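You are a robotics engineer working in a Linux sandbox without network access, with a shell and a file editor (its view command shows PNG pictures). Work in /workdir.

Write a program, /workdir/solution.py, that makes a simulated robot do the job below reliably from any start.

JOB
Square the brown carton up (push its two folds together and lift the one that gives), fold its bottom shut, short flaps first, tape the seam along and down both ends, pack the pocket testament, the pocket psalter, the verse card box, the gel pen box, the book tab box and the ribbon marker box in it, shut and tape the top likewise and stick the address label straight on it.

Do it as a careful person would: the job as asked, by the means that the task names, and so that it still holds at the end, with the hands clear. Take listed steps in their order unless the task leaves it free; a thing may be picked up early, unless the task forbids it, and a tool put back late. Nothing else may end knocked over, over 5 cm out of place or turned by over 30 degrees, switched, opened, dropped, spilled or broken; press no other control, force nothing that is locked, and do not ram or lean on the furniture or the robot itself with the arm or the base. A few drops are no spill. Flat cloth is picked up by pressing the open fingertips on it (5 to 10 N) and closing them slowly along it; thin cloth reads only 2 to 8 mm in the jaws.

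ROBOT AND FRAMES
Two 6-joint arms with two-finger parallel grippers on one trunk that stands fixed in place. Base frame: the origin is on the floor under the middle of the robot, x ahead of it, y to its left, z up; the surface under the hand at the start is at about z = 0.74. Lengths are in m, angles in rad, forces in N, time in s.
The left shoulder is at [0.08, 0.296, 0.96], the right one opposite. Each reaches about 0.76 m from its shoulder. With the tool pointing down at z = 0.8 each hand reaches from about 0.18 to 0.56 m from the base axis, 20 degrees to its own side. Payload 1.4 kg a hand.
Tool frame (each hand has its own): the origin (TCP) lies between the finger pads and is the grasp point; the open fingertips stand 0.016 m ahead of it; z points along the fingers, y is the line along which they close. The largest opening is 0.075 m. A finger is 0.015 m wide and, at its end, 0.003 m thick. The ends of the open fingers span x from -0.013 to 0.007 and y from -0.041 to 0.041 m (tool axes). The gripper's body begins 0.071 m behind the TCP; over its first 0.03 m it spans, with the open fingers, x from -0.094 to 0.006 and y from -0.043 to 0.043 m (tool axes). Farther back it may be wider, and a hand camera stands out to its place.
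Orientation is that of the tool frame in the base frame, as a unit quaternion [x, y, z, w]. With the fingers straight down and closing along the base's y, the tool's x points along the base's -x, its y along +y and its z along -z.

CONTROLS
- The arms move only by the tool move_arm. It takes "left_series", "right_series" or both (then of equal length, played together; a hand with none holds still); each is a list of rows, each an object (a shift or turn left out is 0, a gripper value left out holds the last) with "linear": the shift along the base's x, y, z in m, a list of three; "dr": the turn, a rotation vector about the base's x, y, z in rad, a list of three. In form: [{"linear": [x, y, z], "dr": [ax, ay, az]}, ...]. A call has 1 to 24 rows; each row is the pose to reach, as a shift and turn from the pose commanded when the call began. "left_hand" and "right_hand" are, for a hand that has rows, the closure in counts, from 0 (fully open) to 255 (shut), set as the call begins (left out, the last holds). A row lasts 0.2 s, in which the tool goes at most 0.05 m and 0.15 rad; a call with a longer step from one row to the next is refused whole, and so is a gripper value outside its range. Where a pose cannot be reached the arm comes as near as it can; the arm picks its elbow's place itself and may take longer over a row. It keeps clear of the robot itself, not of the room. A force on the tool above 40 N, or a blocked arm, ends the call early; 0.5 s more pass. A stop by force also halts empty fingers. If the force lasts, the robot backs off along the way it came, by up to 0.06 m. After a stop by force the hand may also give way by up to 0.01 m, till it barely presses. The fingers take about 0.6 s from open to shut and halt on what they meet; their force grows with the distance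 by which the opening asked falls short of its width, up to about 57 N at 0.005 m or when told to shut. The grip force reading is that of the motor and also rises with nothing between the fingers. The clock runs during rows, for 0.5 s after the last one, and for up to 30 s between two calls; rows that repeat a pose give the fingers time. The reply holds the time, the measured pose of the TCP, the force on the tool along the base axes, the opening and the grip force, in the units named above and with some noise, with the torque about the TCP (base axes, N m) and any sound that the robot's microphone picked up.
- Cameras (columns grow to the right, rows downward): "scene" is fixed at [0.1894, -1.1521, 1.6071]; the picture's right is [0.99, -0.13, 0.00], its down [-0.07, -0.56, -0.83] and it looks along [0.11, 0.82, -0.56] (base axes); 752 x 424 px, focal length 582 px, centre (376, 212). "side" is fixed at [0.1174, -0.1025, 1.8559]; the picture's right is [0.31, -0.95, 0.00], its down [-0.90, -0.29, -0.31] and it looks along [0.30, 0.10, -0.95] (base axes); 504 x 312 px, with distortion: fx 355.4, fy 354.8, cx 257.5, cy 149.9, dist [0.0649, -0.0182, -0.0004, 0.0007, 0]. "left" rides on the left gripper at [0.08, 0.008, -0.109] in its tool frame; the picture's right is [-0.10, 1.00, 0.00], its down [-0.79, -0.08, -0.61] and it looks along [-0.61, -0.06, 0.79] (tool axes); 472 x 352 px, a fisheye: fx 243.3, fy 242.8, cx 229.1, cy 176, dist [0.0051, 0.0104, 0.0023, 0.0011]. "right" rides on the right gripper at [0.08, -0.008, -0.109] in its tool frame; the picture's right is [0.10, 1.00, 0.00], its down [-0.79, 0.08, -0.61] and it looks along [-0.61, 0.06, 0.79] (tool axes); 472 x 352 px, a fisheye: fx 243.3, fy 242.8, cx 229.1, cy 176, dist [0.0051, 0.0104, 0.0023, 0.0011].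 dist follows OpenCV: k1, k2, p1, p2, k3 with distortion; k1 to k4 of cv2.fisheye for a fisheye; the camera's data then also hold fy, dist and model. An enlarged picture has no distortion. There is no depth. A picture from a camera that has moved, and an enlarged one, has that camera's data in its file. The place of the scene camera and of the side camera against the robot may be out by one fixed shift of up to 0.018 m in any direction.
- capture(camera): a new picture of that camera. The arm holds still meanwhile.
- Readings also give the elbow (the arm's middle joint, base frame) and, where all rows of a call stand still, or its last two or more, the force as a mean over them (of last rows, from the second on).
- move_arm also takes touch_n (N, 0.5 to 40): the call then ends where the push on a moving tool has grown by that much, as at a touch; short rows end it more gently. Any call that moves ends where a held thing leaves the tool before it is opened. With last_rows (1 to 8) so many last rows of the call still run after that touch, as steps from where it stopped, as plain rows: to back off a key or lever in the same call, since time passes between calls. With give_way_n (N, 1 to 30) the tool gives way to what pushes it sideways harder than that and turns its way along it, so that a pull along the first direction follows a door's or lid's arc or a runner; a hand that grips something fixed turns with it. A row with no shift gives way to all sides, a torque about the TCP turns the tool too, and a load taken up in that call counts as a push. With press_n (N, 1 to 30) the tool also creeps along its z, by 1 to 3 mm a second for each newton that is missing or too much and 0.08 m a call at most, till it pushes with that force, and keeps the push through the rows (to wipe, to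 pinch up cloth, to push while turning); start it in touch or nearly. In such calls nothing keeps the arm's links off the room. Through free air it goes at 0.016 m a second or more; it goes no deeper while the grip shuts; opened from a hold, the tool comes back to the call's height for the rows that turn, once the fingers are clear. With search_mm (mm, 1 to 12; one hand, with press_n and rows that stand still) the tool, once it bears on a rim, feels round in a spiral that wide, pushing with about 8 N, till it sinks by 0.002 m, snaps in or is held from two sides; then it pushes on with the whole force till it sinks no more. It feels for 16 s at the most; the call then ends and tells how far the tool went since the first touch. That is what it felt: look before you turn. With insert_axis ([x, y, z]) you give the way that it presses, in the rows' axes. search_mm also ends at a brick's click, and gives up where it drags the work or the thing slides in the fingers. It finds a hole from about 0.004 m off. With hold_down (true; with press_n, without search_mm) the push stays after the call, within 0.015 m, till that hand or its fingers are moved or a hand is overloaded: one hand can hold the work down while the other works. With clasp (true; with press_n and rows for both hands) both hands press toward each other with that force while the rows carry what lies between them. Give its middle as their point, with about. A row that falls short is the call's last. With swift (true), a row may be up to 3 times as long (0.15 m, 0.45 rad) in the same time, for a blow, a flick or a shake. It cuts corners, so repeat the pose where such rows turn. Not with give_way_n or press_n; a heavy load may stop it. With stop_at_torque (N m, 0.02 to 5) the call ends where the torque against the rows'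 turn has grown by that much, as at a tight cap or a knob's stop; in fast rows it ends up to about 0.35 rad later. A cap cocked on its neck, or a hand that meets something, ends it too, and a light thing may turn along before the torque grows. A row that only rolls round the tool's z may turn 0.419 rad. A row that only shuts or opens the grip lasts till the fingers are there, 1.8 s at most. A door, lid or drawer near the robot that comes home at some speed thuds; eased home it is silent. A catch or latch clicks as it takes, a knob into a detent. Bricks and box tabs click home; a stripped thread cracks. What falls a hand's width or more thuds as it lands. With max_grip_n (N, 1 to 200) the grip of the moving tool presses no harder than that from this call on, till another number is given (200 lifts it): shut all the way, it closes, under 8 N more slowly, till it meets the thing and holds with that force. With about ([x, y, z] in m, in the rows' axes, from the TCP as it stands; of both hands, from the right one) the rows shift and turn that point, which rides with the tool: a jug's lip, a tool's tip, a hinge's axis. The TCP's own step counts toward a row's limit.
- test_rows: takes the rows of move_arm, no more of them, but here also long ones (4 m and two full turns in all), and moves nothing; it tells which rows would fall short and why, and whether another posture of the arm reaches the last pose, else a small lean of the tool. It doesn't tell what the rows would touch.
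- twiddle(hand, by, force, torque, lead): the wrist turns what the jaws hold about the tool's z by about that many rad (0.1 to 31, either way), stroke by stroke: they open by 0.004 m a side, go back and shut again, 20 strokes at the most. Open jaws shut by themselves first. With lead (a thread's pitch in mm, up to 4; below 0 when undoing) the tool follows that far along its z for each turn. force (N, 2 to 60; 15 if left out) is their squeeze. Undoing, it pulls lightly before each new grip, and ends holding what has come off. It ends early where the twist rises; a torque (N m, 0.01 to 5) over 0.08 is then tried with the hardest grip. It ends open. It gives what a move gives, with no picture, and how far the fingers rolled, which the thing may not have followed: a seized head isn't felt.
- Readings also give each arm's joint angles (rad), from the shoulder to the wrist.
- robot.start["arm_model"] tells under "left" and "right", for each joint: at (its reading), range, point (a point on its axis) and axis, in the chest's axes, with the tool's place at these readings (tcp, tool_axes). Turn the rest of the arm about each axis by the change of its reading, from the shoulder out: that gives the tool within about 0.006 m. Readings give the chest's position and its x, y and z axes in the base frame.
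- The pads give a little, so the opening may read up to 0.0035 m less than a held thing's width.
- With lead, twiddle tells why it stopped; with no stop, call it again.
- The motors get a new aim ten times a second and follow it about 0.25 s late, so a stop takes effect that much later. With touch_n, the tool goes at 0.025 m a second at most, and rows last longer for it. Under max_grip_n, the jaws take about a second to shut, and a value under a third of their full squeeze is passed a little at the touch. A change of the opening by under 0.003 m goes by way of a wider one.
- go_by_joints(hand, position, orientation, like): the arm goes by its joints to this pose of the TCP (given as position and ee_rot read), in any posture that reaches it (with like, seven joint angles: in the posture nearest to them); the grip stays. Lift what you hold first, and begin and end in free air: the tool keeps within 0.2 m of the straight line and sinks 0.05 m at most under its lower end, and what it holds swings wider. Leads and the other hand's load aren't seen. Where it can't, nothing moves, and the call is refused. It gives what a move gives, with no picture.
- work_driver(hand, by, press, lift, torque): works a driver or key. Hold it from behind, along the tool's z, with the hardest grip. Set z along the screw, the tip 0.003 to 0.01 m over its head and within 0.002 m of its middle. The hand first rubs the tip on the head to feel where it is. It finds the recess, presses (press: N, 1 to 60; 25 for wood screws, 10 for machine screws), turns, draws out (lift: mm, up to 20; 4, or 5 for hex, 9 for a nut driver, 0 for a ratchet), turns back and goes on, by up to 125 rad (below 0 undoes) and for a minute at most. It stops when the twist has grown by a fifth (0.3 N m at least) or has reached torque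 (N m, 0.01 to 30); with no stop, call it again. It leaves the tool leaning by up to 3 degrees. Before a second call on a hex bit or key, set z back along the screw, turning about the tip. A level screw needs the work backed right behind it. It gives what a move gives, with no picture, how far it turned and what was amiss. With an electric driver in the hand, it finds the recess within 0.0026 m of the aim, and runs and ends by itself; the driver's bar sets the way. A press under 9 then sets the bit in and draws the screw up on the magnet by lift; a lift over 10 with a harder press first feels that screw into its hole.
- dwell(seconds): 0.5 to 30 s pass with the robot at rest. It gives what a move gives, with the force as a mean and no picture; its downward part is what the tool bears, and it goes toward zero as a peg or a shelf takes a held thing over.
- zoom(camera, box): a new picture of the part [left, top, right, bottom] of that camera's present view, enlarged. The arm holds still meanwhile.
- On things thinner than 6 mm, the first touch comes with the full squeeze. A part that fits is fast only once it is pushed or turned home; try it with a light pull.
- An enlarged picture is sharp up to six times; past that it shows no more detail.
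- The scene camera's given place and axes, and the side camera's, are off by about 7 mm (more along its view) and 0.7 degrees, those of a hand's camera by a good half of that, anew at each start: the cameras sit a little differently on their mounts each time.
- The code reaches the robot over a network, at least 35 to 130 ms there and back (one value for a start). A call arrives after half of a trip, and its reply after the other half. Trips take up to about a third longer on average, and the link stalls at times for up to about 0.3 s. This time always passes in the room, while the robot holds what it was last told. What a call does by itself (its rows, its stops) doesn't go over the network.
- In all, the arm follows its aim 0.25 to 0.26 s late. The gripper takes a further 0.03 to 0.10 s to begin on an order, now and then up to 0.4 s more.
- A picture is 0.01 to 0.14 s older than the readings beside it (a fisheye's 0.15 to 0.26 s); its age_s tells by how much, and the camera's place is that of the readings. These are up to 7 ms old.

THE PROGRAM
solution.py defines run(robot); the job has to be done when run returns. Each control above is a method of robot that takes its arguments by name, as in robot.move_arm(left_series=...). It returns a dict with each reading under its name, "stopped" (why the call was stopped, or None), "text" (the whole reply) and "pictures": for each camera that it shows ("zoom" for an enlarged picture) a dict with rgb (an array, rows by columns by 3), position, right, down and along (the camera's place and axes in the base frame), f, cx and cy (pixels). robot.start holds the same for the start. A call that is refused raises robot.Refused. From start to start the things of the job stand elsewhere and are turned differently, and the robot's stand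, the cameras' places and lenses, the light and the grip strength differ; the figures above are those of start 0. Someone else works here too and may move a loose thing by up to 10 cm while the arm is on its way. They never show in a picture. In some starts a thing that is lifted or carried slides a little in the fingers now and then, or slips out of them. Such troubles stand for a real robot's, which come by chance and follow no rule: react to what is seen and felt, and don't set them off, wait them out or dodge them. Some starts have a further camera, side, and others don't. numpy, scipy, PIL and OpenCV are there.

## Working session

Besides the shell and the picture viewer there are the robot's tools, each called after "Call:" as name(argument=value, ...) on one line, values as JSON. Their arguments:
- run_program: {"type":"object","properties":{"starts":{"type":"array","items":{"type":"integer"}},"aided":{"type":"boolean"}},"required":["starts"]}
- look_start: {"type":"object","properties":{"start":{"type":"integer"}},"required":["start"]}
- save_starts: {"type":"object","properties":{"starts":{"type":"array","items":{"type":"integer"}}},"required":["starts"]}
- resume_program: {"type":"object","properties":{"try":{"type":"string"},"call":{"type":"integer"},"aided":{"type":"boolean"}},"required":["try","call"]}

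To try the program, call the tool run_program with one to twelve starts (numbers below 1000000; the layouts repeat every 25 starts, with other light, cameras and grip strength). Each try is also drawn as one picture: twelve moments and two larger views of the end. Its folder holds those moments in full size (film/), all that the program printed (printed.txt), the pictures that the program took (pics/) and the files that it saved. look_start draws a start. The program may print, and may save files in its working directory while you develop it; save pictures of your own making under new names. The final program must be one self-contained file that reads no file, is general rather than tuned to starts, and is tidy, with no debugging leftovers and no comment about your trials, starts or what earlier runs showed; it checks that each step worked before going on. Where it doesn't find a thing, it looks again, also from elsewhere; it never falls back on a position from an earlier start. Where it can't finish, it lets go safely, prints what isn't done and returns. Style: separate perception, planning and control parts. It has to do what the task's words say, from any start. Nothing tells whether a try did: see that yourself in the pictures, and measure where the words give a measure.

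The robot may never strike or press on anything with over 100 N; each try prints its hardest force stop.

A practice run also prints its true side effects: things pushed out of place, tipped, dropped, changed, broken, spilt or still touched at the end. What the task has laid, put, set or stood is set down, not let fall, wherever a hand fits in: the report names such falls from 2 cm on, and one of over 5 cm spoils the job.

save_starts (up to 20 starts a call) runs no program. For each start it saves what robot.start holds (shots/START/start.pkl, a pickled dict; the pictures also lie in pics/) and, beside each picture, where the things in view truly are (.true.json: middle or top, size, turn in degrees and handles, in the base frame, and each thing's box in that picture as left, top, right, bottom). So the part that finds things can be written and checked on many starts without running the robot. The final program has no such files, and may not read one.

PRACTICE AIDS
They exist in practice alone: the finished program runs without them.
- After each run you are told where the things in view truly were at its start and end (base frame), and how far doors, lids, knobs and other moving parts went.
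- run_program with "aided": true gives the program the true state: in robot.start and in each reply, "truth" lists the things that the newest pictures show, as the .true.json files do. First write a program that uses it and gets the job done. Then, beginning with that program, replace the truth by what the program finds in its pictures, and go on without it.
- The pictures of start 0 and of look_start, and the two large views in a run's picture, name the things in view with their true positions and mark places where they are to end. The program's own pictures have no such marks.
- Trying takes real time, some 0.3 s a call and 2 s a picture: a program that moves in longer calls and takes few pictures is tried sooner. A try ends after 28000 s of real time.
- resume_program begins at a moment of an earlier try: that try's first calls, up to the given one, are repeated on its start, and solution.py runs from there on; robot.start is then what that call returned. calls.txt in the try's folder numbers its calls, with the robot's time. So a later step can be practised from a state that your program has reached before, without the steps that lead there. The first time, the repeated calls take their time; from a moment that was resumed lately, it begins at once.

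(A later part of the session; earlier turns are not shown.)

```bash
cd /workdir; W=170 tools/lg 516 105 '== step 4' '== step 5' | tail -50; echo ------; W=170 tools/lg 517 105 '== step 8' '== step 11' | head -60
```

```text
 plan show_gun 1.49 .0s y=-.27 z=.03 tilt=40 
 plan tack 1.04 .2s hold_y=.0822 hold_lean=40 start_y=-.00505 run_tilt=45.6 
 *197 stayed False q .69@6 0s
 plan show_gun 1.49 .0s y=-.27 z=.03 tilt=40 
 *204 carton 401,-59,-4 t1 w91 53/53/84/80 true 3,-2,-1 t1 w89 53/52/90/90 q .87 0s
 plan tack .97 .4s hold_y=.0808 hold_lean=40 start_y=-.00141 run_tilt=46.3 
 #206 tack.hold l:e[10 -21 22] F[0 2 24] ROLL[9 -275 30] t39 d[11 -5 -8]T93 | c[.313,-.048,.866] y-94.0 t90
 #208 tack.near r:e[-2 -5 -12] F[4 -1 -1] ROLL[1 -1 61] t46 d[11 -3 -7]T92 | c[.313,-.048,.866] y-94.0 t90
 #209 tack.touch r:e[-2 2 2] F[-2 0 0] ROLL[5 2 16] t47 d[9 -1 -4]T92 R | c[.313,-.048,.866] y-94.0 t90
 #210 tack.press r:e[3 13 19] F[-1 1 4] ROLL[11 -10 6] t45 d[8 3 3]T94 | c[.313,-.048,.866] y-94.0 t90
 #211 tack.roll 0 r:e[5 15 25] F[4 0 10] ROLL[14 -3 4] t46 d[8 2 4]T94 R | c[.313,-.048,.866] y-94.0 t90
 #212 tack.roll 1 r:e[0 18 19] F[-2 4 3] ROLL[8 -31 4] t47 d[7 5 3]T96 R | c[.313,-.048,.866] y-94.0 t90
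 #213 tack.roll 2 r:e[-4 20 15] F[-2 4 3] ROLL[7 -65 5] t47 d[7 4 3]T96 R | c[.313,-.048,.866] y-94.0 t90
 #214 tack.roll 3 r:e[-6 21 13] F[-3 4 2] ROLL[8 -102 5] t47 d[7 5 2]T95 R | c[.314,-.048,.866] y-94.0 t90
 #215 tack.over r:e[4 -9 -9] F[-4 6 -7] ROLL[6 -139 7] t57 d[8 1 -5]T92 | c[.314,-.048,.866] y-94.0 t90
 #216 tack.hover l:e[-1 0 0] F[7 -3 3] ROLL[7 -139 7] t56 d[8 1 -5]T92 | c[.311,-.046,.866] y-94.0 t90 rb=93
 plan strip_end 1.00 .0s lean=55 roll=0 depth=.03 tilt=57 
 #219 strip_end.round r:e[3 -8 -7] F[1 -2 -2] l:e[0 0 1] F[-4 1 3] ROLL[4 -139 -19] t56 d[8 0 -6]T92 | c[.312,-.048,.866] y-93.0 t90
 #220 strip_end.near r:e[4 -10 -8] F[2 -5 -1] l:e[0 0 1] F[2 3 1] ROLL[6 -131 -23] t56 d[8 -2 -7]T91 | c[.311,-.054,.866] y-93.0 t90
 #221 strip_end.meet r:e[9 -16 -9] F[-1 -1 -5] l:e[0 1 -1] F[3 4 1] ROLL[5 -127 -19] t57 d[7 -3 -10]T91 | c[.311,-.055,.866] y-93.0 t90
 #222 strip_end.set r:e[14 -22 -14] F[-3 0 -6] l:e[1 3 -3] F[4 4 -1] ROLL[2 -125 -11] t57 d[6 -4 -10]T92 R | c[.311,-.055,.866] y-94.0 t90
 #223 strip_end.press r:e[18 -28 -17] F[2 -11 -2] l:e[2 4 -5] F[-5 6 -1] ROLL[1 -121 -8] t58 d[6 -6 -13]T92 | c[.31,-.055,.867] y-94.0 t90
 #224 strip_end.down r:e[17 -28 -15] F[-2 -10 -2] l:e[1 4 -5] F[-4 7 1] ROLL[4 -122 -53] t57 d[6 -6 -12]T90 R | c[.31,-.055,.867] y-94.0 t90
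 #225 strip_end.cut r:e[12 -29 -4] F[0 -10 -3] l:e[1 4 -3] F[6 8 -1] ROLL[15 -130 -50] t31 d[8 -8 -7]T93 S | c[.313,-.054,.866] y-93.0 t90
 #226 strip_end.off r:e[-1 -7 -5] F[-4 3 -9] l:e[1 -1 0] F[-4 -2 1] ROLL[6 -170 -48] t35 d[7 -4 -7]T95 | c[.31,-.049,.866] y-94.0 t90
 #227 strip_end.up r:e[2 -9 -7] F[-4 6 -9] ROLL[6 -164 30] t45 d[7 -3 -8]T94 | c[.31,-.049,.866] y-94.0 t90
 plan show_gun 1.74 .0s y=-.27 z=.03 tilt=40 
 *235 carton 401,-59,-4 t1 w91 90/90/90/90 true 2,-1,0 t1 w89 90/90/91/91 q .88 .84 .88 .88 .88 .84 3s
 plan show_gun 3.09 .0s y=-.04 z=.095 tilt=40 
 *242 hold 144 -13 41 true [-5. 6. 2.] tilt 86/95 yaw 95/103.0 q .81@1 .85@5 .67 0s
 plan show_gun 3.65 .0s y=-.27 z=.03 tilt=40 
 plan strip -2.78 15.1s hold_y=.0757 hold_yaw=-47 hold_lean=71.9 tilt=13 run_tilt=44.8 crest:r.joint[1]=-2.78[47 41 -76 81 33 48]
tape the bottom: there is no room for the hands
 #245 None r:e[2 -11 -6] F[0 -1 -2] w=.0204 ROLL[7 -274 30] t39 d[4 -8 -4]T91 | c[.31,-.049,.866] y-94.0 t90
 plan show_gun 4.07 .0s y=-.04 z=.095 tilt=40 
 *255 hold 145 -13 37 true [-4. 6. 2.] tilt 89/90 yaw 88/94.0 q .82@3 .78@1 .86 0s
 plan show_gun 3.71 .0s y=-.27 z=.03 tilt=40 
 plan strip -2.44 8.1s hold_y=.0751 hold_yaw=-46.9 hold_lean=72.3 tilt=13 run_tilt=44.7 crest:r.joint[1]=-2.44[48 41 -76 81 35 48]
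tape the bottom: there is no room for the hands
 #258 None r:e[2 -11 -7] F[1 0 -2] w=.0204 ROLL[7 -274 30] t39 d[3 -8 -5]T90 | c[.31,-.049,.866] y-94.0 t90
 plan show_gun 2.00 .0s y=-.04 z=.095 tilt=40 
 *268 hold 147 -14 29 true [2. 6. 1.] tilt 89/90 yaw 89/92.0 q .78@2 .82@7 .72 0s
 plan put_gun 3.73 .0s pitch=20 rear=54 sink=12 slide=.02 lag=1 
 #271 put_gun.land r:e[-3 1 -5] F[0 0 -1] ROLL[253 -335 -162] t0 d[-2 1 0]T69 | c[.31,-.049,.866] y-94.0 t90
 #272 None r:e[-2 1 -5] F[0 0 2] w=.0207 ROLL[254 -335 -162] t0 d[-2 0 0]T69 | c[.31,-.049,.866] y-94.0 t90
 #273 put_gun.sink r:e[3 -1 4] F[2 1 0] ROLL[169 -341 -213] t-1 d[58 -5 20]T47 | c[.31,-.049,.866] y-94.0 t90
 #274 put_gun.swivel r:e[80 -2 156] F[-2 0 -2] ROLL[57 -339 -251] t-0 d[52 -60 -39]T0 | c[.31,-.049,.866] y-94.0 t90
tape the bottom: stopped in row 6 (right hand): the held thing left the tool; the commanded pose is now the measured one
 #276 None r:e[1 0 1] F[-1 1 0] w=.0749 | c[.31,-.049,.866] y-94.0 t90
FAIL gave up
------
== step 8 call 409 933s cpu 85 pack the goods
 plan pick 1.87 .0s pitch=35 roll=0 
 *412 item 432,328,1 true 2,1,1 q 1.00 0s
 plan pick 1.87 .0s pitch=35 roll=0 
 plan pick 1.87 .0s pitch=35 roll=0 
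 *415 sights True true 2,2,1 q .80 0s
 plan pick 1.87 .0s pitch=35 roll=0 
 #417 pick.lower l:e[0 1 0] F[-1 -1 3] | c[.461,.02,.792] y-83.0 t90
 #418 None l:e[0 0 0] F[0 0 0] w=.0434 | c[.461,.02,.792] y-83.0 t90
 plan stow .99 .3s y=-.0309 lean=14.6 entry_x=.0157 entry_y=.00835 entry_lean=1.49 
 #422 stow.enter l:e[-2 1 0] F[0 0 2] | c[.461,.02,.792] y-83.0 t90
 #423 stow.land l:e[-2 2 1] F[0 0 2] | c[.461,.02,.792] y-83.0 t90
 #424 None l:e[0 0 1] F[-2 3 1] w=.0514 | c[.461,.02,.792] y-83.0 t90
 #425 stow.free l:e[0 0 0] F[-3 2 -3] | c[.461,.02,.792] y-83.0 t90
 *427 packed True 32,-19,1 true -3,8,1 q 0s
 *433 carton 373,11,9 t3 w91 0/0/0/0 true 0,-2,1 t3 w90 1/-0/1/-0 q .62 1s
== step 9 call 433 976s cpu 87 pack the goods
 *437 item 199,408,9 true 1,0,0 q 1.00 0s
 plan tow 1.23 .3s pitch=-23.7 along=-.00085 
 #439 tow.lower l:e[0 -1 1] F[-2 0 3] w=.0751 | c[.461,.02,.792] y-83.0 t90
 #440 tow.grip l:e[0 0 1] F[1 0 1] w=.0536 | c[.461,.02,.792] y-83.0 t90
 #441 tow.draw l:e[1 -1 0] F[-3 -3 1] w=.0536 | c[.461,.02,.792] y-83.0 t90
 #442 tow.open l:e[1 -1 0] F[-2 -2 2] w=.0746 TT | c[.461,.02,.792] y-83.0 t90
 #443 tow.free l:e[-1 -1 -2] F[1 0 -4] w=.0746 | c[.461,.02,.792] y-83.0 t90
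 ?458 overview 2,-2,-2 1,-18,38 1,-1,0 -2,-3,1 q .00 .00 1s
 ?458 item 267,525,9 true 1,-18,38 q 1s
pack the goods: not to be seen: pocket psalter
 ?477 overview 2,-2,-2 1,-18,38 1,-1,0 -2,-3,1 q .00 .00 1s
 ?477 item 267,525,9 true 1,-18,38 q 1s
pack the goods: not to be seen: pocket psalter
 plan pick 1.96 .0s pitch=35 roll=0 
 *484 item 510,424,61 true 3,0,0 q .95 0s
 plan pick 1.96 .0s pitch=35 roll=0 
 plan pick 1.96 .0s pitch=35 roll=0 
 *487 sights True true 2,0,0 q .73 0s
 plan pick 1.96 .0s pitch=35 roll=0 
 #489 pick.lower l:e[0 0 2] F[-1 1 2] | c[.461,.02,.792] y-83.0 t90
 #490 None l:e[0 0 1] F[1 1 1] w=.0351 | c[.461,.02,.792] y-83.0 t90
 plan stow .95 .3s y=-.052 lean=12.8 entry_x=.0168 entry_y=.00663 entry_lean=.473 
 #494 stow.enter l:e[-1 0 2] F[0 1 3] | c[.461,.02,.792] y-83.0 t90
 #495 stow.land l:e[-1 0 2] F[0 0 3] | c[.461,.02,.792] y-83.0 t90
 #496 None l:e[0 0 2] F[0 1 2] w=.043 | c[.461,.02,.792] y-83.0 t90
 #497 stow.free l:e[1 1 0] F[-6 2 -4] | c[.461,.02,.792] y-83.0 t90
 *499 packed True 36,-47,1 true 0,5,1 q 0s
 *505 carton 372,12,9 t3 w91 0/0/0/0 true 0,-1,1 t3 w90 1/-0/1/-0 q .64 1s
== step 10 call 505 1093s cpu 92 pack the goods
 plan pick -.83 .2s pitch=33.1 roll=-4 hover:l.joint[0]=-.83[7 81 -77 76 -34 -86]
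 *509 item 621,430,-85 true 0,0,1 q .90 0s
 plan pick -.94 .2s pitch=33.8 roll=-4 hover:l.joint[0]=-.94[7 81 -77 75 -35 -86]
 plan tow -2.09 1.9s pitch=41.1 along=.032 hover:l.joint[0]=-2.09[7 83 -77 77 -42 -86]
 plan tow -2.14 2.5s pitch=-2.9 along=-.032 hover:l.joint[0]=-2.14[5 84 -77 78 -22 92]
 plan hook 1.17 .0s pitch=30 yaw=0 roll=0 
 #511 hook.hook l:e[7 1 7] F[1 1 4] w=.0219 | c[.461,.02,.792] y-83.0 t90
 #512 hook.draw l:e[23 2 15] F[7 1 7] w=.0223 | c[.461,.02,.792] y-83.0 t90
 #513 hook.free l:e[1 -1 -2] F[-1 0 -2] w=.0219 | c[.461,.02,.792] y-83.0 t90
 *516 item 568,444,-84 true 1,3,0 q 1.00 0s
 plan pick 1.71 .0s pitch=35 roll=0 
 plan pick .69 .2s pitch=30 roll=4 hover:l.joint[0]=.69[19 70 -56 76 29 108]
 plan pick 1.71 .0s pitch=35 roll=0 
 plan pick .69 .2s pitch=30 roll=4 hover:l.joint[0]=.69[19 70 -56 76 29 108]
```

```bash
cd /workdir; cat src/56_plan_goods.py
```

```text
# ======================================================================================
# Planning: the goods and the label
# ======================================================================================

# The goods in the order of packing, each with the x of its pile at the carton's right end.
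PILES = {"pocket testament": -0.030, "gel pen box": 0.036, "pocket psalter": -0.030,
         "ribbon marker box": 0.036, "verse card box": -0.030, "book tab box": 0.036}
PILE_Y = -0.052
FLOOR = 0.008                       # the carton's floor over the table
TIP_HEIGHT = 0.008                  # of the fingertips over the underside of what they hold


def pile_height(world, name):
    """How high the goods in the carton reach over its floor where that item is to lie."""
    spot = [(PILES[name], PILE_Y, 0)]
    tops = [berth[2, 3] + ITEMS[other][2] for other, berth in world.packed.items()
            if np.all(np.abs(place(inverse(berth), spot)[0, :2]) < np.array(ITEMS[other][:2]) / 2 + 0.015)]
    return max(tops, default=FLOOR) - FLOOR


def item_grip(name, pitch, roll):
    """The tool in the item's frame, leaning so that hand and camera fit into the carton."""
    along = max(0.012, ITEMS[name][0] / 2 - 0.035)
    return at(along, 0, TIP_HEIGHT) @ Rx(roll) @ Ry(-pitch) @ DOWN @ FROM_TIP


def plan_pick(world, name, rounds=60):
    planner, opening = Planner(world), min(FULL_OPENING, ITEMS[name][1] + 0.022)
    work = dict(touch=("table", *world.items), ignore=(name,))

    def tuned(ground):
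        def build(pitch, roll):
            tool = ground @ item_grip(name, pitch, roll)
            return {"hover": Move({"left": at(z=0.05) @ tool}, opening={"left": opening}),
                    "lower": Move({"left": tool}, 0.015, 1, **work)}

        return planner.tune(build, rounds, pitch=(35, 30, 40), roll=(0, -4, 4))

    return max((tuned(world.items[name] @ Rz(yaw)) for yaw in (0, 180)), key=lambda plan: plan.room)


def within_reach(world, name, room=0.3):
    return plan_pick(world, name).room > room


def drag_goals(world, name):
    """Places with a free way to them at which an item can be picked up: the nearest in each direction."""
    ground = world.items[name]
    inward = vec(0.46, 0.28, TABLE) - origin(ground)
    directions = [angle for angle in range(0, 360, 20) if vec(cos(angle), sin(angle)) @ inward > 0]
    for length in np.arange(0.03, 0.26, 0.025):
        for direction in list(directions):
            way = length * vec(cos(direction), sin(direction))
            goal = shift(way) @ ground
            if plan_pick(replace(world, items={**world.items, name: goal}), name, 0).room > 0.9:
                directions.remove(direction)
                clearance = sliding_gaps(world, name, item_solids(name, np.eye(4)), ground, goal)
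                if clearance.min() >= min(0.008, clearance[0] - 0.001):
                    yield shift(way + 0.006 * unit(way)) @ ground


def next_item(world, mishaps):
    """An item that can be picked up or drawn near: one that has given least trouble, for the lower pile."""
    names = sorted((name for name in PILES if name in world.items),
                   key=lambda name: (mishaps[name] // 2, round(pile_height(world, name) / 0.022)))
    return next((name for name in names
                 if within_reach(world, name) or next(drag_goals(world, name), None) is not None), names[0])


def plan_hook(world, name, goal, roll):
    """Hook the fingertips behind an item and draw it over the table."""
    ground, arm = world.items[name], world.arms["left"]
    way = origin(goal) - origin(ground)
    sides = [ground @ Rz(90 * k) @ at(ITEMS[name][k % 2] / 2) for k in range(4)]
    side = min(sides, key=lambda side: side[:3, 0] @ way)
    work = dict(touch=("table", *world.items), ignore=(name,))

    def build(pitch, yaw, roll):
        gap = np.interp(pitch, [15, 45], [0.02, 0.014])

        def fingers(pull, z, force):
            spot = shift(np.multiply.outer(pull, unit(way))) @ side @ at(gap, 0, z)
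            return {"left": arm.pressing(spot @ Rz(yaw) @ Ry(-pitch) @ DOWN @ Rz(roll) @ FROM_TIP, vec(z=-force))}

        length = norm(way) + gap - 0.006
        return {"hover": Move(fingers(0.025, 0.06, 0), opening={"left": 0.022 * max(cos(2 * (yaw - roll)), 0)}),
                "hook": Move(fingers([0.01, 0, 0], [0.042, 0.028, 0.008], 1), 0.01, 1, **work),
                "draw": Move(fingers(length, 0.008, 1.5), 0.01, 1, **work),
                "free": Move(fingers(length - 0.005, 0.06, 0), 0.015, **work)}

    return Planner(world).tune(build, pitch=(30, 15, 66), yaw=(0, -60, 60), roll=(roll, roll - 80, roll + 80))


def plan_tow(world, name, goal, flip):
    """Grip an item wherever it can be reached, and slide it over the table."""
    length, width = ITEMS[name][:2]
    wide, work = {"left": min(FULL_OPENING, width + 0.022)}, dict(touch=("table", *world.items), ignore=(name,))

    def build(pitch, along):
        grip = Rz(flip) @ at(along, 0, TIP_HEIGHT + 0.003) @ Ry(-pitch) @ DOWN @ FROM_TIP
        return {"hover": Move({"left": at(z=0.04) @ world.items[name] @ grip}, opening=wide),
                "lower": Move({"left": world.items[name] @ grip}, 0.01, 1, **work),
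                "grip": Move({"left": world.items[name] @ grip}, rest=5, opening={"left": width - 0.008}, **work),
                "draw": Move({"left": goal @ grip}, 0.015, 1, **work),
                "open": Move({"left": goal @ grip}, rest=2, opening=wide, **work),
                "free": Move({"left": at(z=0.06) @ goal @ grip}, 0.015, **work)}

    return Planner(world).tune(build, pitch=(20, -35, 66), along=(0, 0.012 - length / 2, length / 2 - 0.012))


def plan_shove(world, name, goal):
    """Press the fingertips on top of an item and slide it over the table."""
    arm, top = world.arms["left"], origin(world.items[name] @ at(z=ITEMS[name][2]))
    way = origin(goal) - origin(world.items[name])
    work = dict(touch=("table", *world.items), ignore=(name,))

    def build(pitch, yaw, roll):
        def fingers(share, z, force):
            tool = shift(top + share * way + vec(z=z)) @ Rz(yaw) @ Ry(-pitch) @ DOWN @ Rz(roll) @ FROM_TIP
            return {"left": arm.pressing(tool, force * (0.6 * share * unit(way) + vec(z=-1)))}

        return {"hover": Move(fingers(0, 0.03, 0), opening={"left": 0.0}),
                "press": Move(fingers(0, 0, 8), 0.008, 1, **work),
                "draw": Move(fingers(1, 0, 8), 0.01, 1, **work),
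                "ease": Move(fingers(1, 0.004, 0), 0.01, **work),
                "free": Move(fingers(1, 0.05, 0), 0.015, **work)}

    return Planner(world).tune(build, pitch=(-22, -33, -18), yaw=(0, -180, 180), roll=(0, -180, 180))


def best_drag(world, name):
    """A plan that brings an item within reach, with its goal; or None."""
    planners = [*(partial(plan_tow, flip=flip) for flip in (0, 180)),
                *(partial(plan_hook, roll=roll) for roll in (0, 90, -90)), plan_shove]
    drags = ((planner(world, name, goal), goal) for goal in islice(drag_goals(world, name), 3) for planner in planners)
    return first_good(drags, lambda drag: drag[0].room, 0.5)


def plan_stow(world, name, grip):
    """Lower the held item on its pile, the hand leaning away from the nearer long wall."""
    length, width = ITEMS[name][:2]
    pile_x = PILES[name]
    height = pile_height(world, name)
    floor = world.carton.ground @ at(z=FLOOR + height)
    nearest_end = length / 2 - HALF_LENGTH + 0.008
    inside = dict(touch=("carton", "table", "packed"))

    def build(y, lean, entry_x, entry_y, entry_lean):
        def tool(x, y, z, lean):
            return floor @ at(x, y, z + abs(sin(lean)) * width / 2) @ Ry(-lean) @ Rz(-90) @ grip

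        lean *= np.sign(pile_x)
        rim = 2 * LONG_HINGE + FLAP - height
        way = blend(tool(entry_x, y + entry_y, rim + 0.025, entry_lean), tool(pile_x, y, 0.03, lean),
                    np.linspace(0, 1, 9))
        return {"hover": Move({"left": way[0]}, **inside),
                "enter": Move({"left": way[1:]}, 0.02, **inside),
                "land": Move({"left": tool(pile_x, y, 0.002, lean)}, 0.007, 1, **inside),
                "free": Move({"left": way[::-1]}, 0.03, opening={"left": width + 0.007}, **inside)}

    plan = Planner(world).tune(build, y=(max(PILE_Y, nearest_end), nearest_end, -0.02), lean=(10, 0, 18),
                               entry_x=(pile_x / 3, -0.03, 0.03), entry_y=(0.005, 0, 0.04),
                               entry_lean=(5, -10, 25))
    return plan, at(pile_x, plan.values["y"], FLOOR + height) @ Rz(90)


def label_spots(world):
    """The middles of the long flaps, first the one that is better to reach."""
    return sorted((world.carton.mouth @ at(x) for x in (-0.039, 0.039)), key=lambda spot: abs(spot[0, 3] - 0.39))


def label_grip(yaw, along=0.0, across=0.0, pitch=0.0):
    """The tool in the frame of the label, whose free end it pinches from above and below."""
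    return at(along - 0.03, across) @ Rz(yaw) @ Ry(pitch - 90) @ Rz(-90) @ DOWN @ FROM_TIP


def laying(spot, pinch, back, z):
    """The right hand, with the label sloping down from it to the spot; pinch: the arguments of label_grip."""
    yaw, along, across = pinch
    slope = spot @ at(0, along - 0.03 - np.asarray(back), z) @ Rx(-32 / cos(yaw)) @ Rz(90)
    return {"right": slope @ label_grip(yaw, 0.03, across)}


def plan_peel(world):
    """Pinch the label's free end and lift it off the feeder."""
    work = dict(touch=("feeder", "carton"))

    def build(pitch, yaw):
        def pinch(x, z):
            return {"right": world.feeder @ Rz(yaw) @ at(x, 0, z) @ Rz(-yaw) @ label_grip(yaw, pitch=pitch)}

        return {"hover": Move(pinch(-0.04, 0.04), opening={"right": 0.031}),
                "enter": Move(pinch([-0.04, 0], 0), 0.01, 2, **work),
                "peel": Move(pinch([0, 0.01, 0, 0], [0.02, 0.045, 0.08, 0.13]), 0.006, **work),
                "later": Move(laying(label_spots(world)[0], (yaw, 0, 0), [0, 0.055], [0.09, 0.045]), **work)}

    planner = Planner(world)
    plans = (planner.tune(build, pitch=(30, 25, 48), yaw=(0, *yaws)) for yaws in ((-40, 0), (0, 40)))
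    return max(plans, key=lambda plan: plan.room)


def on_label(world, spot, lean, forward, along, z, force):
    """The left hand's parted fingertips across the label."""
    tool = spot @ at(0, along, z) @ Rz(forward) @ Rx(-lean) @ Rz(-90) @ DOWN @ FROM_TIP
    return {"left": world.arms["left"].pressing(tool, vec(z=-np.asarray(force)))}


def plan_label(world, pinch):
    """Lay the label along a long flap, far end first; the left hand pins that end."""
    work = dict(touch=("carton",), ignore=("packed",))

    def tuned(middle):
        def build(y, lean, forward):
            spot = middle @ at(y=y)
            lay, press = partial(laying, spot, pinch), partial(on_label, world, spot, lean, forward)
            return {"hover": Move({**lay(-0.015, 0.09), **press(0.13, 0.06, 0)}, opening={"left": 0.036}),
                    "lay": Move(lay([-0.015, -0.005, 0], [0.045, 0.025, 0.005]), 0.007, 1, **work),
                    "pin": Move(press(0.036, [0.03, 0.003], [0, 9]), 0.01, 1, **work),
                    "open": Move(lay(0, 0.016), rest=3, opening={"right": 0.025}, **work),
                    "out": Move(lay([0.045, 0.055, 0.075], [0.025, 0.045, 0.07]), 0.008, **work),
                    "free": Move(press(0.036, [0.015, 0.06], 0), 0.015, **work)}

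        return Planner(world).tune(build, y=(0, -0.035, 0.01), lean=(45, 30, 60), forward=(0, -10, 30))

    return first_good(map(tuned, label_spots(world)), lambda plan: plan.room, 0.2)


def plan_dab(world, label):
    """Press the label on all along its length."""
    places = np.linspace(0.04, -0.04, 5)

    def build(lean, forward):
        press = partial(on_label, world, label @ Rz(-90), lean, forward)
        dabs = path(*(press(along, [0.018, 0.003, 0.003, 0.018], [0, 10, 10, 0])["left"] for along in places))
        return {"hover": Move(press(places[0], 0.05, 0), opening={"left": 0.036}),
                "dab": Move({"left": dabs}, 0.009, touch=("carton",), ignore=("packed",)),
                "free": Move(press(places[-1], 0.06, 0), touch=("carton",))}

    return Planner(world).tune(build, lean=(45, 30, 60), forward=(0, -10, 30))
```

```bash
cd /workdir; ls runs/105_start517 | head -30; ls runs/105_start517/film | head -20; cat src/70_job.py
```

```text
calls.txt
film
film.png
log.txt
pics
printed.txt
see_0067_calibrate.pkl
see_0070_find_gun.pkl
see_0073_find_label.pkl
see_0081_overview.pkl
see_0087_stayed.pkl
see_0104_find_carton.pkl
see_0111_stayed.pkl
see_0118_find_carton.pkl
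see_0138_find_carton.pkl
see_0146_stayed.pkl
see_0161_find_carton.pkl
see_0169_stayed.pkl
see_0186_find_carton.pkl
see_0189_find_gun.pkl
see_0192_stayed.pkl
see_0206_find_hold.pkl
see_0211_stayed.pkl
see_0218_find_carton.pkl
see_0251_find_carton.pkl
see_0259_find_hold.pkl
see_0265_stayed.pkl
see_0300_find_carton.pkl
see_0308_find_hold.pkl
see_0321_find_gun.pkl
00_0s.png
01_38s.png
02_88s.png
03_133s.png
04_196s.png
05_288s.png
06_460s.png
07_635s.png
08_793s.png
09_930s.png
10_1154s.png
11_1292s.png
# ======================================================================================
# The job
# ======================================================================================

SWIVEL_GRIP = 12        # so light that the gun's handle turns between the pads
LIGHT_GRIP = 20


class Job:
    """The steps of the job. Each does what is left of it, so that it can be tried again."""

    TRIES = 6
    TIDY = "put the tape gun back"      # the one step without which the others can go on
    LET_GO = "set down what is held"

    def __init__(self, robot):
        self.world = World()
        self.control = Control(robot, self.world)
        self.scout = Scout(self.control)
        self.setbacks = 0               # in the present step
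        self.views = []                 # of the carton, after the latest work on it
        self.bare = set()               # the parts of the upper end that still need tape
        self.item = None                # the name of the item that is being packed
        self.mishaps = Counter()        # item -> the setbacks in packing it
        self.item_grip = None           # the left tool in the frame of the item that it holds
        self.pinch = None               # the arguments of label_grip, while the label is held
        self.way_back = None            # the moves that lead to where the held thing belongs

    def steps(self):
        goods = [("pack the goods", self.pack)] * len(ITEMS)
        tidy = (self.TIDY, self.return_gun)
        return [("find the things", self.scout.survey), ("square the carton", self.square),
                ("stand it bottom up", partial(self.tumble, 1)), ("fold the bottom", self.fold),
                ("tape the bottom", self.tape), tidy, ("stand it upright", partial(self.tumble, 3)), *goods,
                ("fold the top", self.fold), ("tape the top", self.tape), tidy,
                ("lay the label on", self.lay_label), ("press the label on", self.press_label)]

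    def attempt(self, name, step):
        """Whether the step has worked, at once or after some setbacks."""
        for self.setbacks in range(self.TRIES):
            try:
                if self.scout.unsettled and name not in (self.TIDY, self.LET_GO):
                    self.scout.find_carton()
                step()
                return True
            except Setback as setback:
                print(f"{name}: {setback}")
                self.recover()
        return False

    def recover(self):
        """After a setback, note what has slipped out of the fingers, and get clear."""
        world, control = self.world, self.control
        control.wait(1)
        for hand in [hand for hand in world.load if not control.holds(hand) and self.pinch is None]:
            x, y, _ = place(control.tool(hand), all_corners(world.load[hand])).mean(0)
            self.way_back = None
            if hand == "left":
                world.items[self.item], self.item_grip = on_table(x, y), None
            else:
                world.gun = on_table(x, y, heading(world.gun_home)) @ at(0.14, -0.05, GUN_HALF_WIDTH)
                world.hold = None
            with suppress(Setback):
                control.release(hand, FULL_OPENING)
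        if world.hold is not None:
            with suppress(Setback):
                control.grip("right")
        control.withdraw()

    def approach(self, find, planner, solids):
        """Go to a manoeuvre's start, anew if the thing was moved meanwhile; gives plan and moves."""
        plan = planner(self.world)
        moves = self.control.begin(plan)
        if not self.scout.stayed(solids, plan.moves["hover"].paths):
            find()
            plan = planner(self.world)
            moves = self.control.begin(plan)
        return plan, moves

    def put_back(self):
        """Set the held thing down where it belongs."""
        over, down = self.way_back
        self.control.go(over)
        self.control.play(down)
        self.control.release(*down.paths, min(self.control.width(*down.paths) + 0.025, FULL_OPENING))
        self.way_back = None
        self.control.play(over)

    def give_up(self):
        """Put down what the hands hold, and take them away."""
        if self.world.hold is not None:
            self.attempt(self.TIDY, self.return_gun)
        if self.way_back:
            self.attempt(self.LET_GO, lambda: self.way_back and self.put_back())
        if self.world.carton:
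            with suppress(Setback):
                self.control.stand_back()

    # ---- the carton ----

    def approach_carton(self, planner):
        return self.approach(self.scout.find_carton, planner, self.world.carton.solids())

    @contextmanager
    def watching(self, wanted, *others):
        """Whatever comes of the work on the carton, see afterwards in which state it is."""
        before = self.world.carton
        try:
            yield
            self.world.carton = wanted
        except Setback as setback:
            print(setback)
            self.recover()
        self.views = self.scout.find_carton(wanted, before, *others)

    def square(self):
        world, control = self.world, self.control
        if self.setbacks:
            self.scout.find_gun()       # the carton may have pushed it
        if world.carton.wall < 12:
            squeeze, height = min(20 + 3 * self.setbacks, 27), (0.0093, 0.0105, 0.008)[self.setbacks % 3]
            _, moves = self.approach_carton(partial(plan_crack, squeeze=squeeze, height=height))
            with self.watching(Carton(place_to_open(world), wall=23)):
                control.play(*moves.values())
            require(world.carton.wall >= 12, "the fold has not given")
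        plan, moves = self.approach_carton(plan_raise)
        ground = on_table(origin(world.carton.ground)[0], plan.values["y"])
        with self.watching(Carton(ground, wall=85), Carton(ground, wall=55)):
            control.play(*moves.values())
        require(world.carton.wall > 77, "the walls have sprung back")

    def carry(self, tumbles):
        world = self.world
        plan, moves = self.approach_carton(partial(plan_carry, tumbles=tumbles))
        wanted = replace(world.carton, ground=destination(plan), tumbles=world.carton.tumbles + tumbles, wall=90)
        skewed = [replace(state, ground=state.ground @ Rz(skew), wall=90 - skew)
                  for state in (wanted, world.carton) for skew in (-22, 22) if state.loose]
        with self.watching(wanted, *skewed):
            self.control.play(*moves.values())
        require(world.carton.tumbles == wanted.tumbles, "the carton has not turned")

    def tumble(self, tumbles):
        world = self.world
        if world.carton.tumbles == 0 and world.carton.wall < 77:
            if abs(heading(world.carton.ground)) > 25:
                self.carry(0)
            self.square()
        while world.carton.tumbles < tumbles:
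            self.carry(1)
        for _ in range(3):
            skew = 90 - world.carton.wall
            if abs(skew) < 5 or not world.carton.loose:
                return
            plan, moves = self.approach_carton(partial(plan_true_up, overshoot=np.clip(1.5 * skew, -15, 20)))
            with self.watching(replace(world.carton, ground=destination(plan), wall=90)):
                self.control.play(*moves.values())
        require(abs(90 - world.carton.wall) < 7, "the carton is out of square")

    def seat(self, leeway=1):
        """Bring the carton back to the work place if it has wandered off and there is room to clasp it."""
        if self.world.load or at_work_place(self.world, leeway):
            return
        if plan_carry(self.world, 0).room > 0.1 - 0.1 * self.setbacks:
            self.carry(0)

    def fold(self):
        world, control = self.world, self.control
        self.seat()
        near_up, far_up = (angle < 25 for angle in world.carton.upper_flaps[:2])
        moves = self.approach_carton(plan_short_flaps)[1] if near_up and far_up else {}
        unpin = [moves.pop("unpin")] if "unpin" in moves else []
        first, second = reversed(HANDS) if near_up and not far_up else HANDS
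        alone = {"left", second} if world.packed or near_up != far_up else ()
        states = [world.carton.with_upper_flaps(near, far, 86, 86) for near in (ROOF, 0) for far in (ROOF, 0)]
        with self.watching(*states):
            control.play(*moves.values())
            world.carton = states[-1]
            hover, *folding, free = plan_long_flaps(world, alone).moves.values()
            if alone:
                control.go(hover.of(first))
                control.play(*(replace(move.of(first), rest=0) for move in folding), *unpin)
                hover, folding = hover.of(second), [move.of(second) for move in folding]
            control.go(hover)
            control.play(*folding, free)
        require(min(world.carton.upper_flaps) > 25, "a flap still stands up")
        self.bare = {"left end", "seam", "right end"}

    # ---- the tape ----

    def tape(self):
        world, scout = self.world, self.scout
        if world.hold is not None and (self.setbacks % 2 == 0 or not at_work_place(world, 2)):
            self.put_gun()      # for a fresh grip, and to have both hands for the carton
        if self.bare and world.hold is None:
            if not self.gun_is_home():
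                self.fetch_gun()
            self.seat()
            self.take_gun()
        if "right end" in self.bare or (self.bare and not self.flaps_are_held()):
            self.lay(plan_tack)
            self.bare.discard("right end")
        if self.bare:
            self.lay(plan_strip)
            self.bare = scout.bare_parts(self.views)
        if not self.bare:
            if world.hold is not None:
                self.put_gun()
            views = scout.find_carton()
            views.append(scout.look("right", origin(world.carton.mouth @ at(y=-END_WALL)), 0.12, 0.3, 58, 42))
            self.bare = scout.bare_parts(views) - {"left end"}
        require(not self.bare, f"no tape is seen on: {', '.join(self.bare)}")

    def gun_is_home(self):
        if self.world.gun is None:
            return False
        offset = inverse(self.world.gun_home @ shift(GUN_BALANCE)) @ self.world.gun @ shift(GUN_BALANCE)
        return norm(origin(offset)) < 0.035 and abs(heading(offset)) < 20 and offset[2, 2] > cos(15)

    def return_gun(self):
        if self.world.hold is not None:
            self.put_gun()
        if not self.gun_is_home():
            self.fetch_gun()
        require(self.gun_is_home(), "the tape gun is not in its place")

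    def fetch_gun(self):
        world, control, scout = self.world, self.control, self.scout
        if "right" not in world.load:
            scout.find_gun()
            if self.gun_is_home():
                return
            _, moves = self.approach(scout.find_gun, plan_fetch_gun, gun_solids(world.gun))
            control.play(moves["lower"])
            control.grasp("right", 200, GUN_HANDLE_THICKNESS)
            world.load["right"], world.gun = gun_solids(inverse(world.tool("right")) @ world.gun), None
            self.way_back = moves["over"], moves["land"]
            control.play(moves["lift"])
        try:
            self.put_back()
        finally:
            world.gun = None if self.way_back else world.gun_home
        scout.find_gun()

    def take_gun(self):
        world, control, scout = self.world, self.control, self.scout
        left_at_home = self.gun_is_home()
        scout.find_gun()
        _, moves = self.approach(scout.find_gun, plan_take_gun, gun_solids(world.gun))
        if left_at_home and not self.gun_is_home():
            world.gun_home = world.gun      # someone else has given it a new place
        control.play(moves["lower"])
        control.grasp("right", SWIVEL_GRIP, GUN_HANDLE_THICKNESS)
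        world.hold_gun((work_pitch(world) - 4, 0, 0))
        control.play(moves["swivel"])
        control.grip("right")
        control.play(moves["lift"])

    def lay(self, planner):
        world, control = self.world, self.control
        self.nudge()
        self.scout.find_hold()
        control.stand_back("right")
        plan, moves = self.approach_carton(planner)
        require(stands_firm(world), "the carton stands over the table's edge")
        states = [world.carton.with_upper_flaps(near, far, 90, 90)
                  for near, far in ((90, 90), (90, 75), (75, 90), (75, 75), (ROOF + 5, ROOF + 5))]
        with self.watching(*states):
            control.play(moves.pop("hold"))
            world.carton, control.sounds = states[0], ""
            control.go(moves["near"])
            control.play(*moves.values(), plan.moves["hover"])
            require("rip" in control.sounds, "no tape has come off the roll")
            control.play(*control.begin(plan_strip_end(world)).values())
        require(world.hold is not None, "the tape gun has slipped out of the hand")
        require(self.flaps_are_held(), "the tape does not hold the flaps")

    def flaps_are_held(self):
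        return min(self.world.carton.upper_flaps[:2]) > 85

    def nudge(self):
        """With the gun in hand, bring the carton back if it has been dragged toward the gun's place."""
        world = self.world
        way = work_place(world, world.carton.tumbles)["y"][0] - origin(world.carton.ground)[1]
        if way > 0.05:
            self.control.stand_back("left")
            with self.watching(replace(world.carton, ground=world.carton.ground @ at(y=way))):
                self.control.play(*self.control.begin(plan_nudge(world, way)).values())

    def put_gun(self):
        world, control = self.world, self.control
        with suppress(Setback):
            self.nudge()
            self.scout.find_hold()
            control.stand_back("left")
        moves = control.begin(plan_put_gun(world))
        control.play(moves["land"])
        control.grip("right", SWIVEL_GRIP)
        control.play(moves["sink"])
        control.play(moves["swivel"])
        control.release("right", 0.05)
        world.gun, world.hold = world.gun_home, None
        control.play(moves["free"])
        self.scout.find_gun()

    # ---- the goods and the label ----

    def pack(self):
        world = self.world
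        if self.item in world.items:
            self.mishaps[self.item] += 1
            if world.carton.is_under(world.items[self.item]):
                self.scout.find_fallen(self.item)
            elif self.mishaps[self.item] % 2 == 0:
                self.item = None        # it may be easier to get at once others are out of the way
        if self.item is None:
            self.seat()
            self.item = next_item(world, self.mishaps)
        if self.item in world.items:
            self.draw_near(self.item)
            self.pick(self.item)
        if self.item not in world.packed:
            self.stow(self.item)
        self.item = None

    def stow(self, name):
        world, control, scout = self.world, self.control, self.scout
        plan, berth = plan_stow(world, name, self.item_grip)
        moves = control.begin(plan)
        control.play(moves["enter"], moves["land"])
        require(control.holds("left"), f"the {name} has slipped out of the hand")
        self.item_grip = self.way_back = None
        world.items[name] = world.carton.ground @ berth     # until it is seen there
        control.release("left", moves["free"].opening["left"])
        control.play(moves["free"])
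        require(scout.find_packed(name, berth), f"the {name} is not to be seen in the carton")
        scout.find_carton()

    def draw_near(self, name):
        world, control = self.world, self.control
        self.scout.find_item(name)
        for _ in range(4):
            if within_reach(world, name, 0.3 - 0.3 * (self.mishaps[name] // 2)):
                return
            drag = best_drag(world, name)
            require(drag, f"there is no way to bring the {name} within reach")
            plan, goal = drag
            control.play(*control.begin(plan).values(), max_grip_n=LIGHT_GRIP)
            world.items[name] = goal
            self.scout.find_item(name)

    def pick(self, name):
        world, control = self.world, self.control
        control.begin(plan_pick(world, name))
        require(self.scout.sights(name), f"the {name} is no longer where it was")
        plan = plan_pick(world, name)
        over, down = Move(plan.moves["hover"].paths), control.begin(plan)["lower"]
        control.play(down)
        control.grasp("left", LIGHT_GRIP, ITEMS[name][1])
        self.item_grip, self.way_back = item_grip(name, plan.values["pitch"], 0), (over, down)
        del world.items[name]
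        world.load["left"] = item_solids(name, inverse(self.item_grip))
        control.play(over)

    def lay_label(self):
        world, control, scout = self.world, self.control, self.scout
        if self.pinch is None:
            if self.setbacks and scout.label_on_carton() is not None:
                return
            self.seat(leeway=2)
            self.peel_label()
        pinch = scout.find_pinch(self.pinch)
        if pinch is None:
            scout.find_label()
            self.pinch = self.way_back = None
            control.release("right", FULL_OPENING)
            raise Setback("the label has stayed on its feeder")
        self.pinch, world.load["right"] = pinch, label_solids(inverse(label_grip(*pinch)))
        lay, pin, *let_go = control.begin(plan_label(world, pinch)).values()
        control.play(lay, pin)
        self.pinch = self.way_back = None
        del world.load["right"]
        control.play(*let_go)

    def peel_label(self):
        world, control, scout = self.world, self.control, self.scout
        scout.find_label()
        plan, moves = self.approach(scout.find_label, plan_peel, label_solids(world.feeder))
        control.play(moves["enter"])
        control.grip("right", LIGHT_GRIP)
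        self.pinch = np.array([plan.values["yaw"], 0, 0])
        self.way_back = (Move({"right": at(z=0.1) @ world.tool("right")}), Move({"right": world.tool("right")}, 0.01))
        world.load["right"] = label_solids(inverse(label_grip(*self.pinch)))
        control.play(moves["peel"])

    def press_label(self):
        world, control, scout = self.world, self.control, self.scout
        label = scout.label_on_carton()
        require(label is not None, "the label is not to be seen on the carton")
        control.play(*control.begin(plan_dab(world, label)).values())
        label = scout.label_on_carton()
        scout.find_carton()
        require(label is not None, "the label has not stayed on the carton")
        require(abs(heading(inverse(world.carton.mouth @ Rz(90)) @ label)) < 8, "the label lies askew")


def run(robot):
    job, undone = Job(robot), []
    for name, step in job.steps():
        if set(undone) - {job.TIDY} or job.world.load or not job.attempt(name, step):
            undone.append(name)
    if not undone:
        print("The carton is packed, taped and labelled.")
        return
    job.give_up()
    print("Not done: " + "; ".join(dict.fromkeys(undone)))
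    print("Not packed: " + (", ".join(name for name in ITEMS if name not in job.world.packed) or "nothing"))
```

```bash
cd /workdir; for s in 500 507 512 519; do echo "-- $s"; grep -n -B7 -A3 "held thing left" runs/105_start$s/log.txt | cut -c1-130; done
```

```text
-- 500
152-  *349 find_item 417,293,48 true -2,0,0 q 0.98 0s
153- plan pick 1.75 0.0s pitch=35 roll=0 
154- plan pick 1.75 0.0s pitch=35 roll=0 
155-  *352 sights True true -1,-2,0 q 0.48 0s
156- plan pick 1.75 0.0s pitch=35 roll=0 
157-  #354 pick.lower l:e[-1 -1  1] F[-2  1  0]  | carton[0.468, -0.017, 0.792] y-85.0 t90 testament[0.429, 0.295, 0.752] y-42.0 t
158-  #355 None l:e[0 0 0] F[0 0 0] w=0.0558  | carton[0.468, -0.017, 0.792] y-85.0 t90 testament[0.43, 0.294, 0.752] y-42.0 t0
159:pack the goods: stopped in row 2 (left hand): the held thing left the tool; the commanded pose is now the measured one
160-  #358 None l:e[0 0 0] F[1 0 0] w=0.0749  | carton[0.468, -0.017, 0.792] y-85.0 t90 testament[0.432, 0.298, 0.752] y-44.0 t0
161-  *364 find_item 419,296,46 true -2,0,0 q 0.97 0s
162- plan pick 1.75 0.0s pitch=35 roll=0 
-- 507
195-  *407 find_item 360,325,13 true -2,2,0 q 1.00 0s
196- plan pick 2.05 0.0s pitch=35 roll=0 
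197- plan pick 2.05 0.0s pitch=35 roll=0 
198-  *410 sights True true -2,0,0 q 0.48 0s
199- plan pick 2.05 0.0s pitch=35 roll=0 
200-  #412 pick.lower l:e[0 1 1] F[-1 -1  2]  | carton[0.5, -0.015, 0.792] y-86.0 t90 psalter[0.364, 0.319, 0.749] y-77.0 t0
201-  #413 None l:e[1 1 0] F[0 0 0] w=0.0533  | carton[0.5, -0.015, 0.792] y-86.0 t90 psalter[0.364, 0.319, 0.749] y-77.0 t0
202:pack the goods: stopped in row 2 (left hand): the held thing left the tool; the commanded pose is now the measured one
203-  #416 None l:e[0 0 0] F[1 0 0] w=0.0748  | carton[0.5, -0.015, 0.792] y-86.0 t90 psalter[0.369, 0.322, 0.749] y-79.0 t0
204-  *422 find_item 365,328,11 true -2,2,0 q 1.00 0s
205- plan pick 2.05 0.0s pitch=35 roll=0 
-- 512
155- plan pick 0.43 0.2s pitch=30 roll=1.53 lower:l.free[0]=0.43(cam/stand)
156- plan pick 0.43 0.1s pitch=30 roll=1.74 lower:l.free[0]=0.43(cam/stand)
157-  *362 sights True true 1,-1,0 q 0.59 0s
158- plan pick 0.37 0.1s pitch=30 roll=1.84 lower:l.free[0]=0.37(cam/stand)
159-  #364 pick.lower l:e[-1  0  0] F[0 0 3]  | carton[0.479, 0.026, 0.792] y-86.0 t90 testament[0.319, 0.254, 0.752] y-84.0 t0
160-  #365 None l:e[-1  0 -1] F[1 0 2] w=0.0562  | carton[0.479, 0.026, 0.792] y-86.0 t90 testament[0.319, 0.254, 0.752] y-84.0 t0
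161- plan stow 0.76 2.0s y=-0.0525 lean=12.6 entry_x=-0.00991 entry_y=0.00732 entry_lean=0.587 free:l.work[0]=0.76(finger/carton)
162:pack the goods: stopped in row 8 (left hand): the held thing left the tool; the commanded pose is now the measured one
163-  #369 None l:e[-1  0 -2] F[ 0  0 -1] w=0.075  | carton[0.479, 0.026, 0.792] y-86.0 t90 testament[0.35, 0.227, 0.764] y-89.0 t
164-  *376 find_item 359,230,2 true 7,0,0 q 0.67 0s
165- plan pick 1.72 0.0s pitch=35 roll=0 
-- 519
152-  *345 find_item 352,241,9 true -1,1,-2 q 1.00 0s
153- plan pick 1.67 0.0s pitch=35 roll=0 
154- plan pick 1.67 0.0s pitch=35 roll=0 
155-  *348 sights True true -2,-1,-1 q 0.48 0s
156- plan pick 1.64 0.0s pitch=35 roll=0 
157-  #350 pick.lower l:e[-1  0  0] F[-1 -1  4]  | carton[0.5, -0.026, 0.792] y-87.0 t90 testament[0.356, 0.24, 0.752] y100.0 t0
158-  #351 None l:e[ 0 -1  0] F[ 2 -1  0] w=0.056  | carton[0.5, -0.026, 0.792] y-87.0 t90 testament[0.356, 0.239, 0.752] y99.0 t0
159:pack the goods: stopped in row 2 (left hand): the held thing left the tool; the commanded pose is now the measured one
160-  #354 None l:e[0 0 0] F[1 1 0] w=0.0751  | carton[0.5, -0.026, 0.792] y-87.0 t90 testament[0.36, 0.24, 0.752] y99.0 t0
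161-  *360 find_item 357,241,8 true -1,1,-1 q 1.00 0s
162- plan pick 1.75 0.0s pitch=35 roll=0 
```

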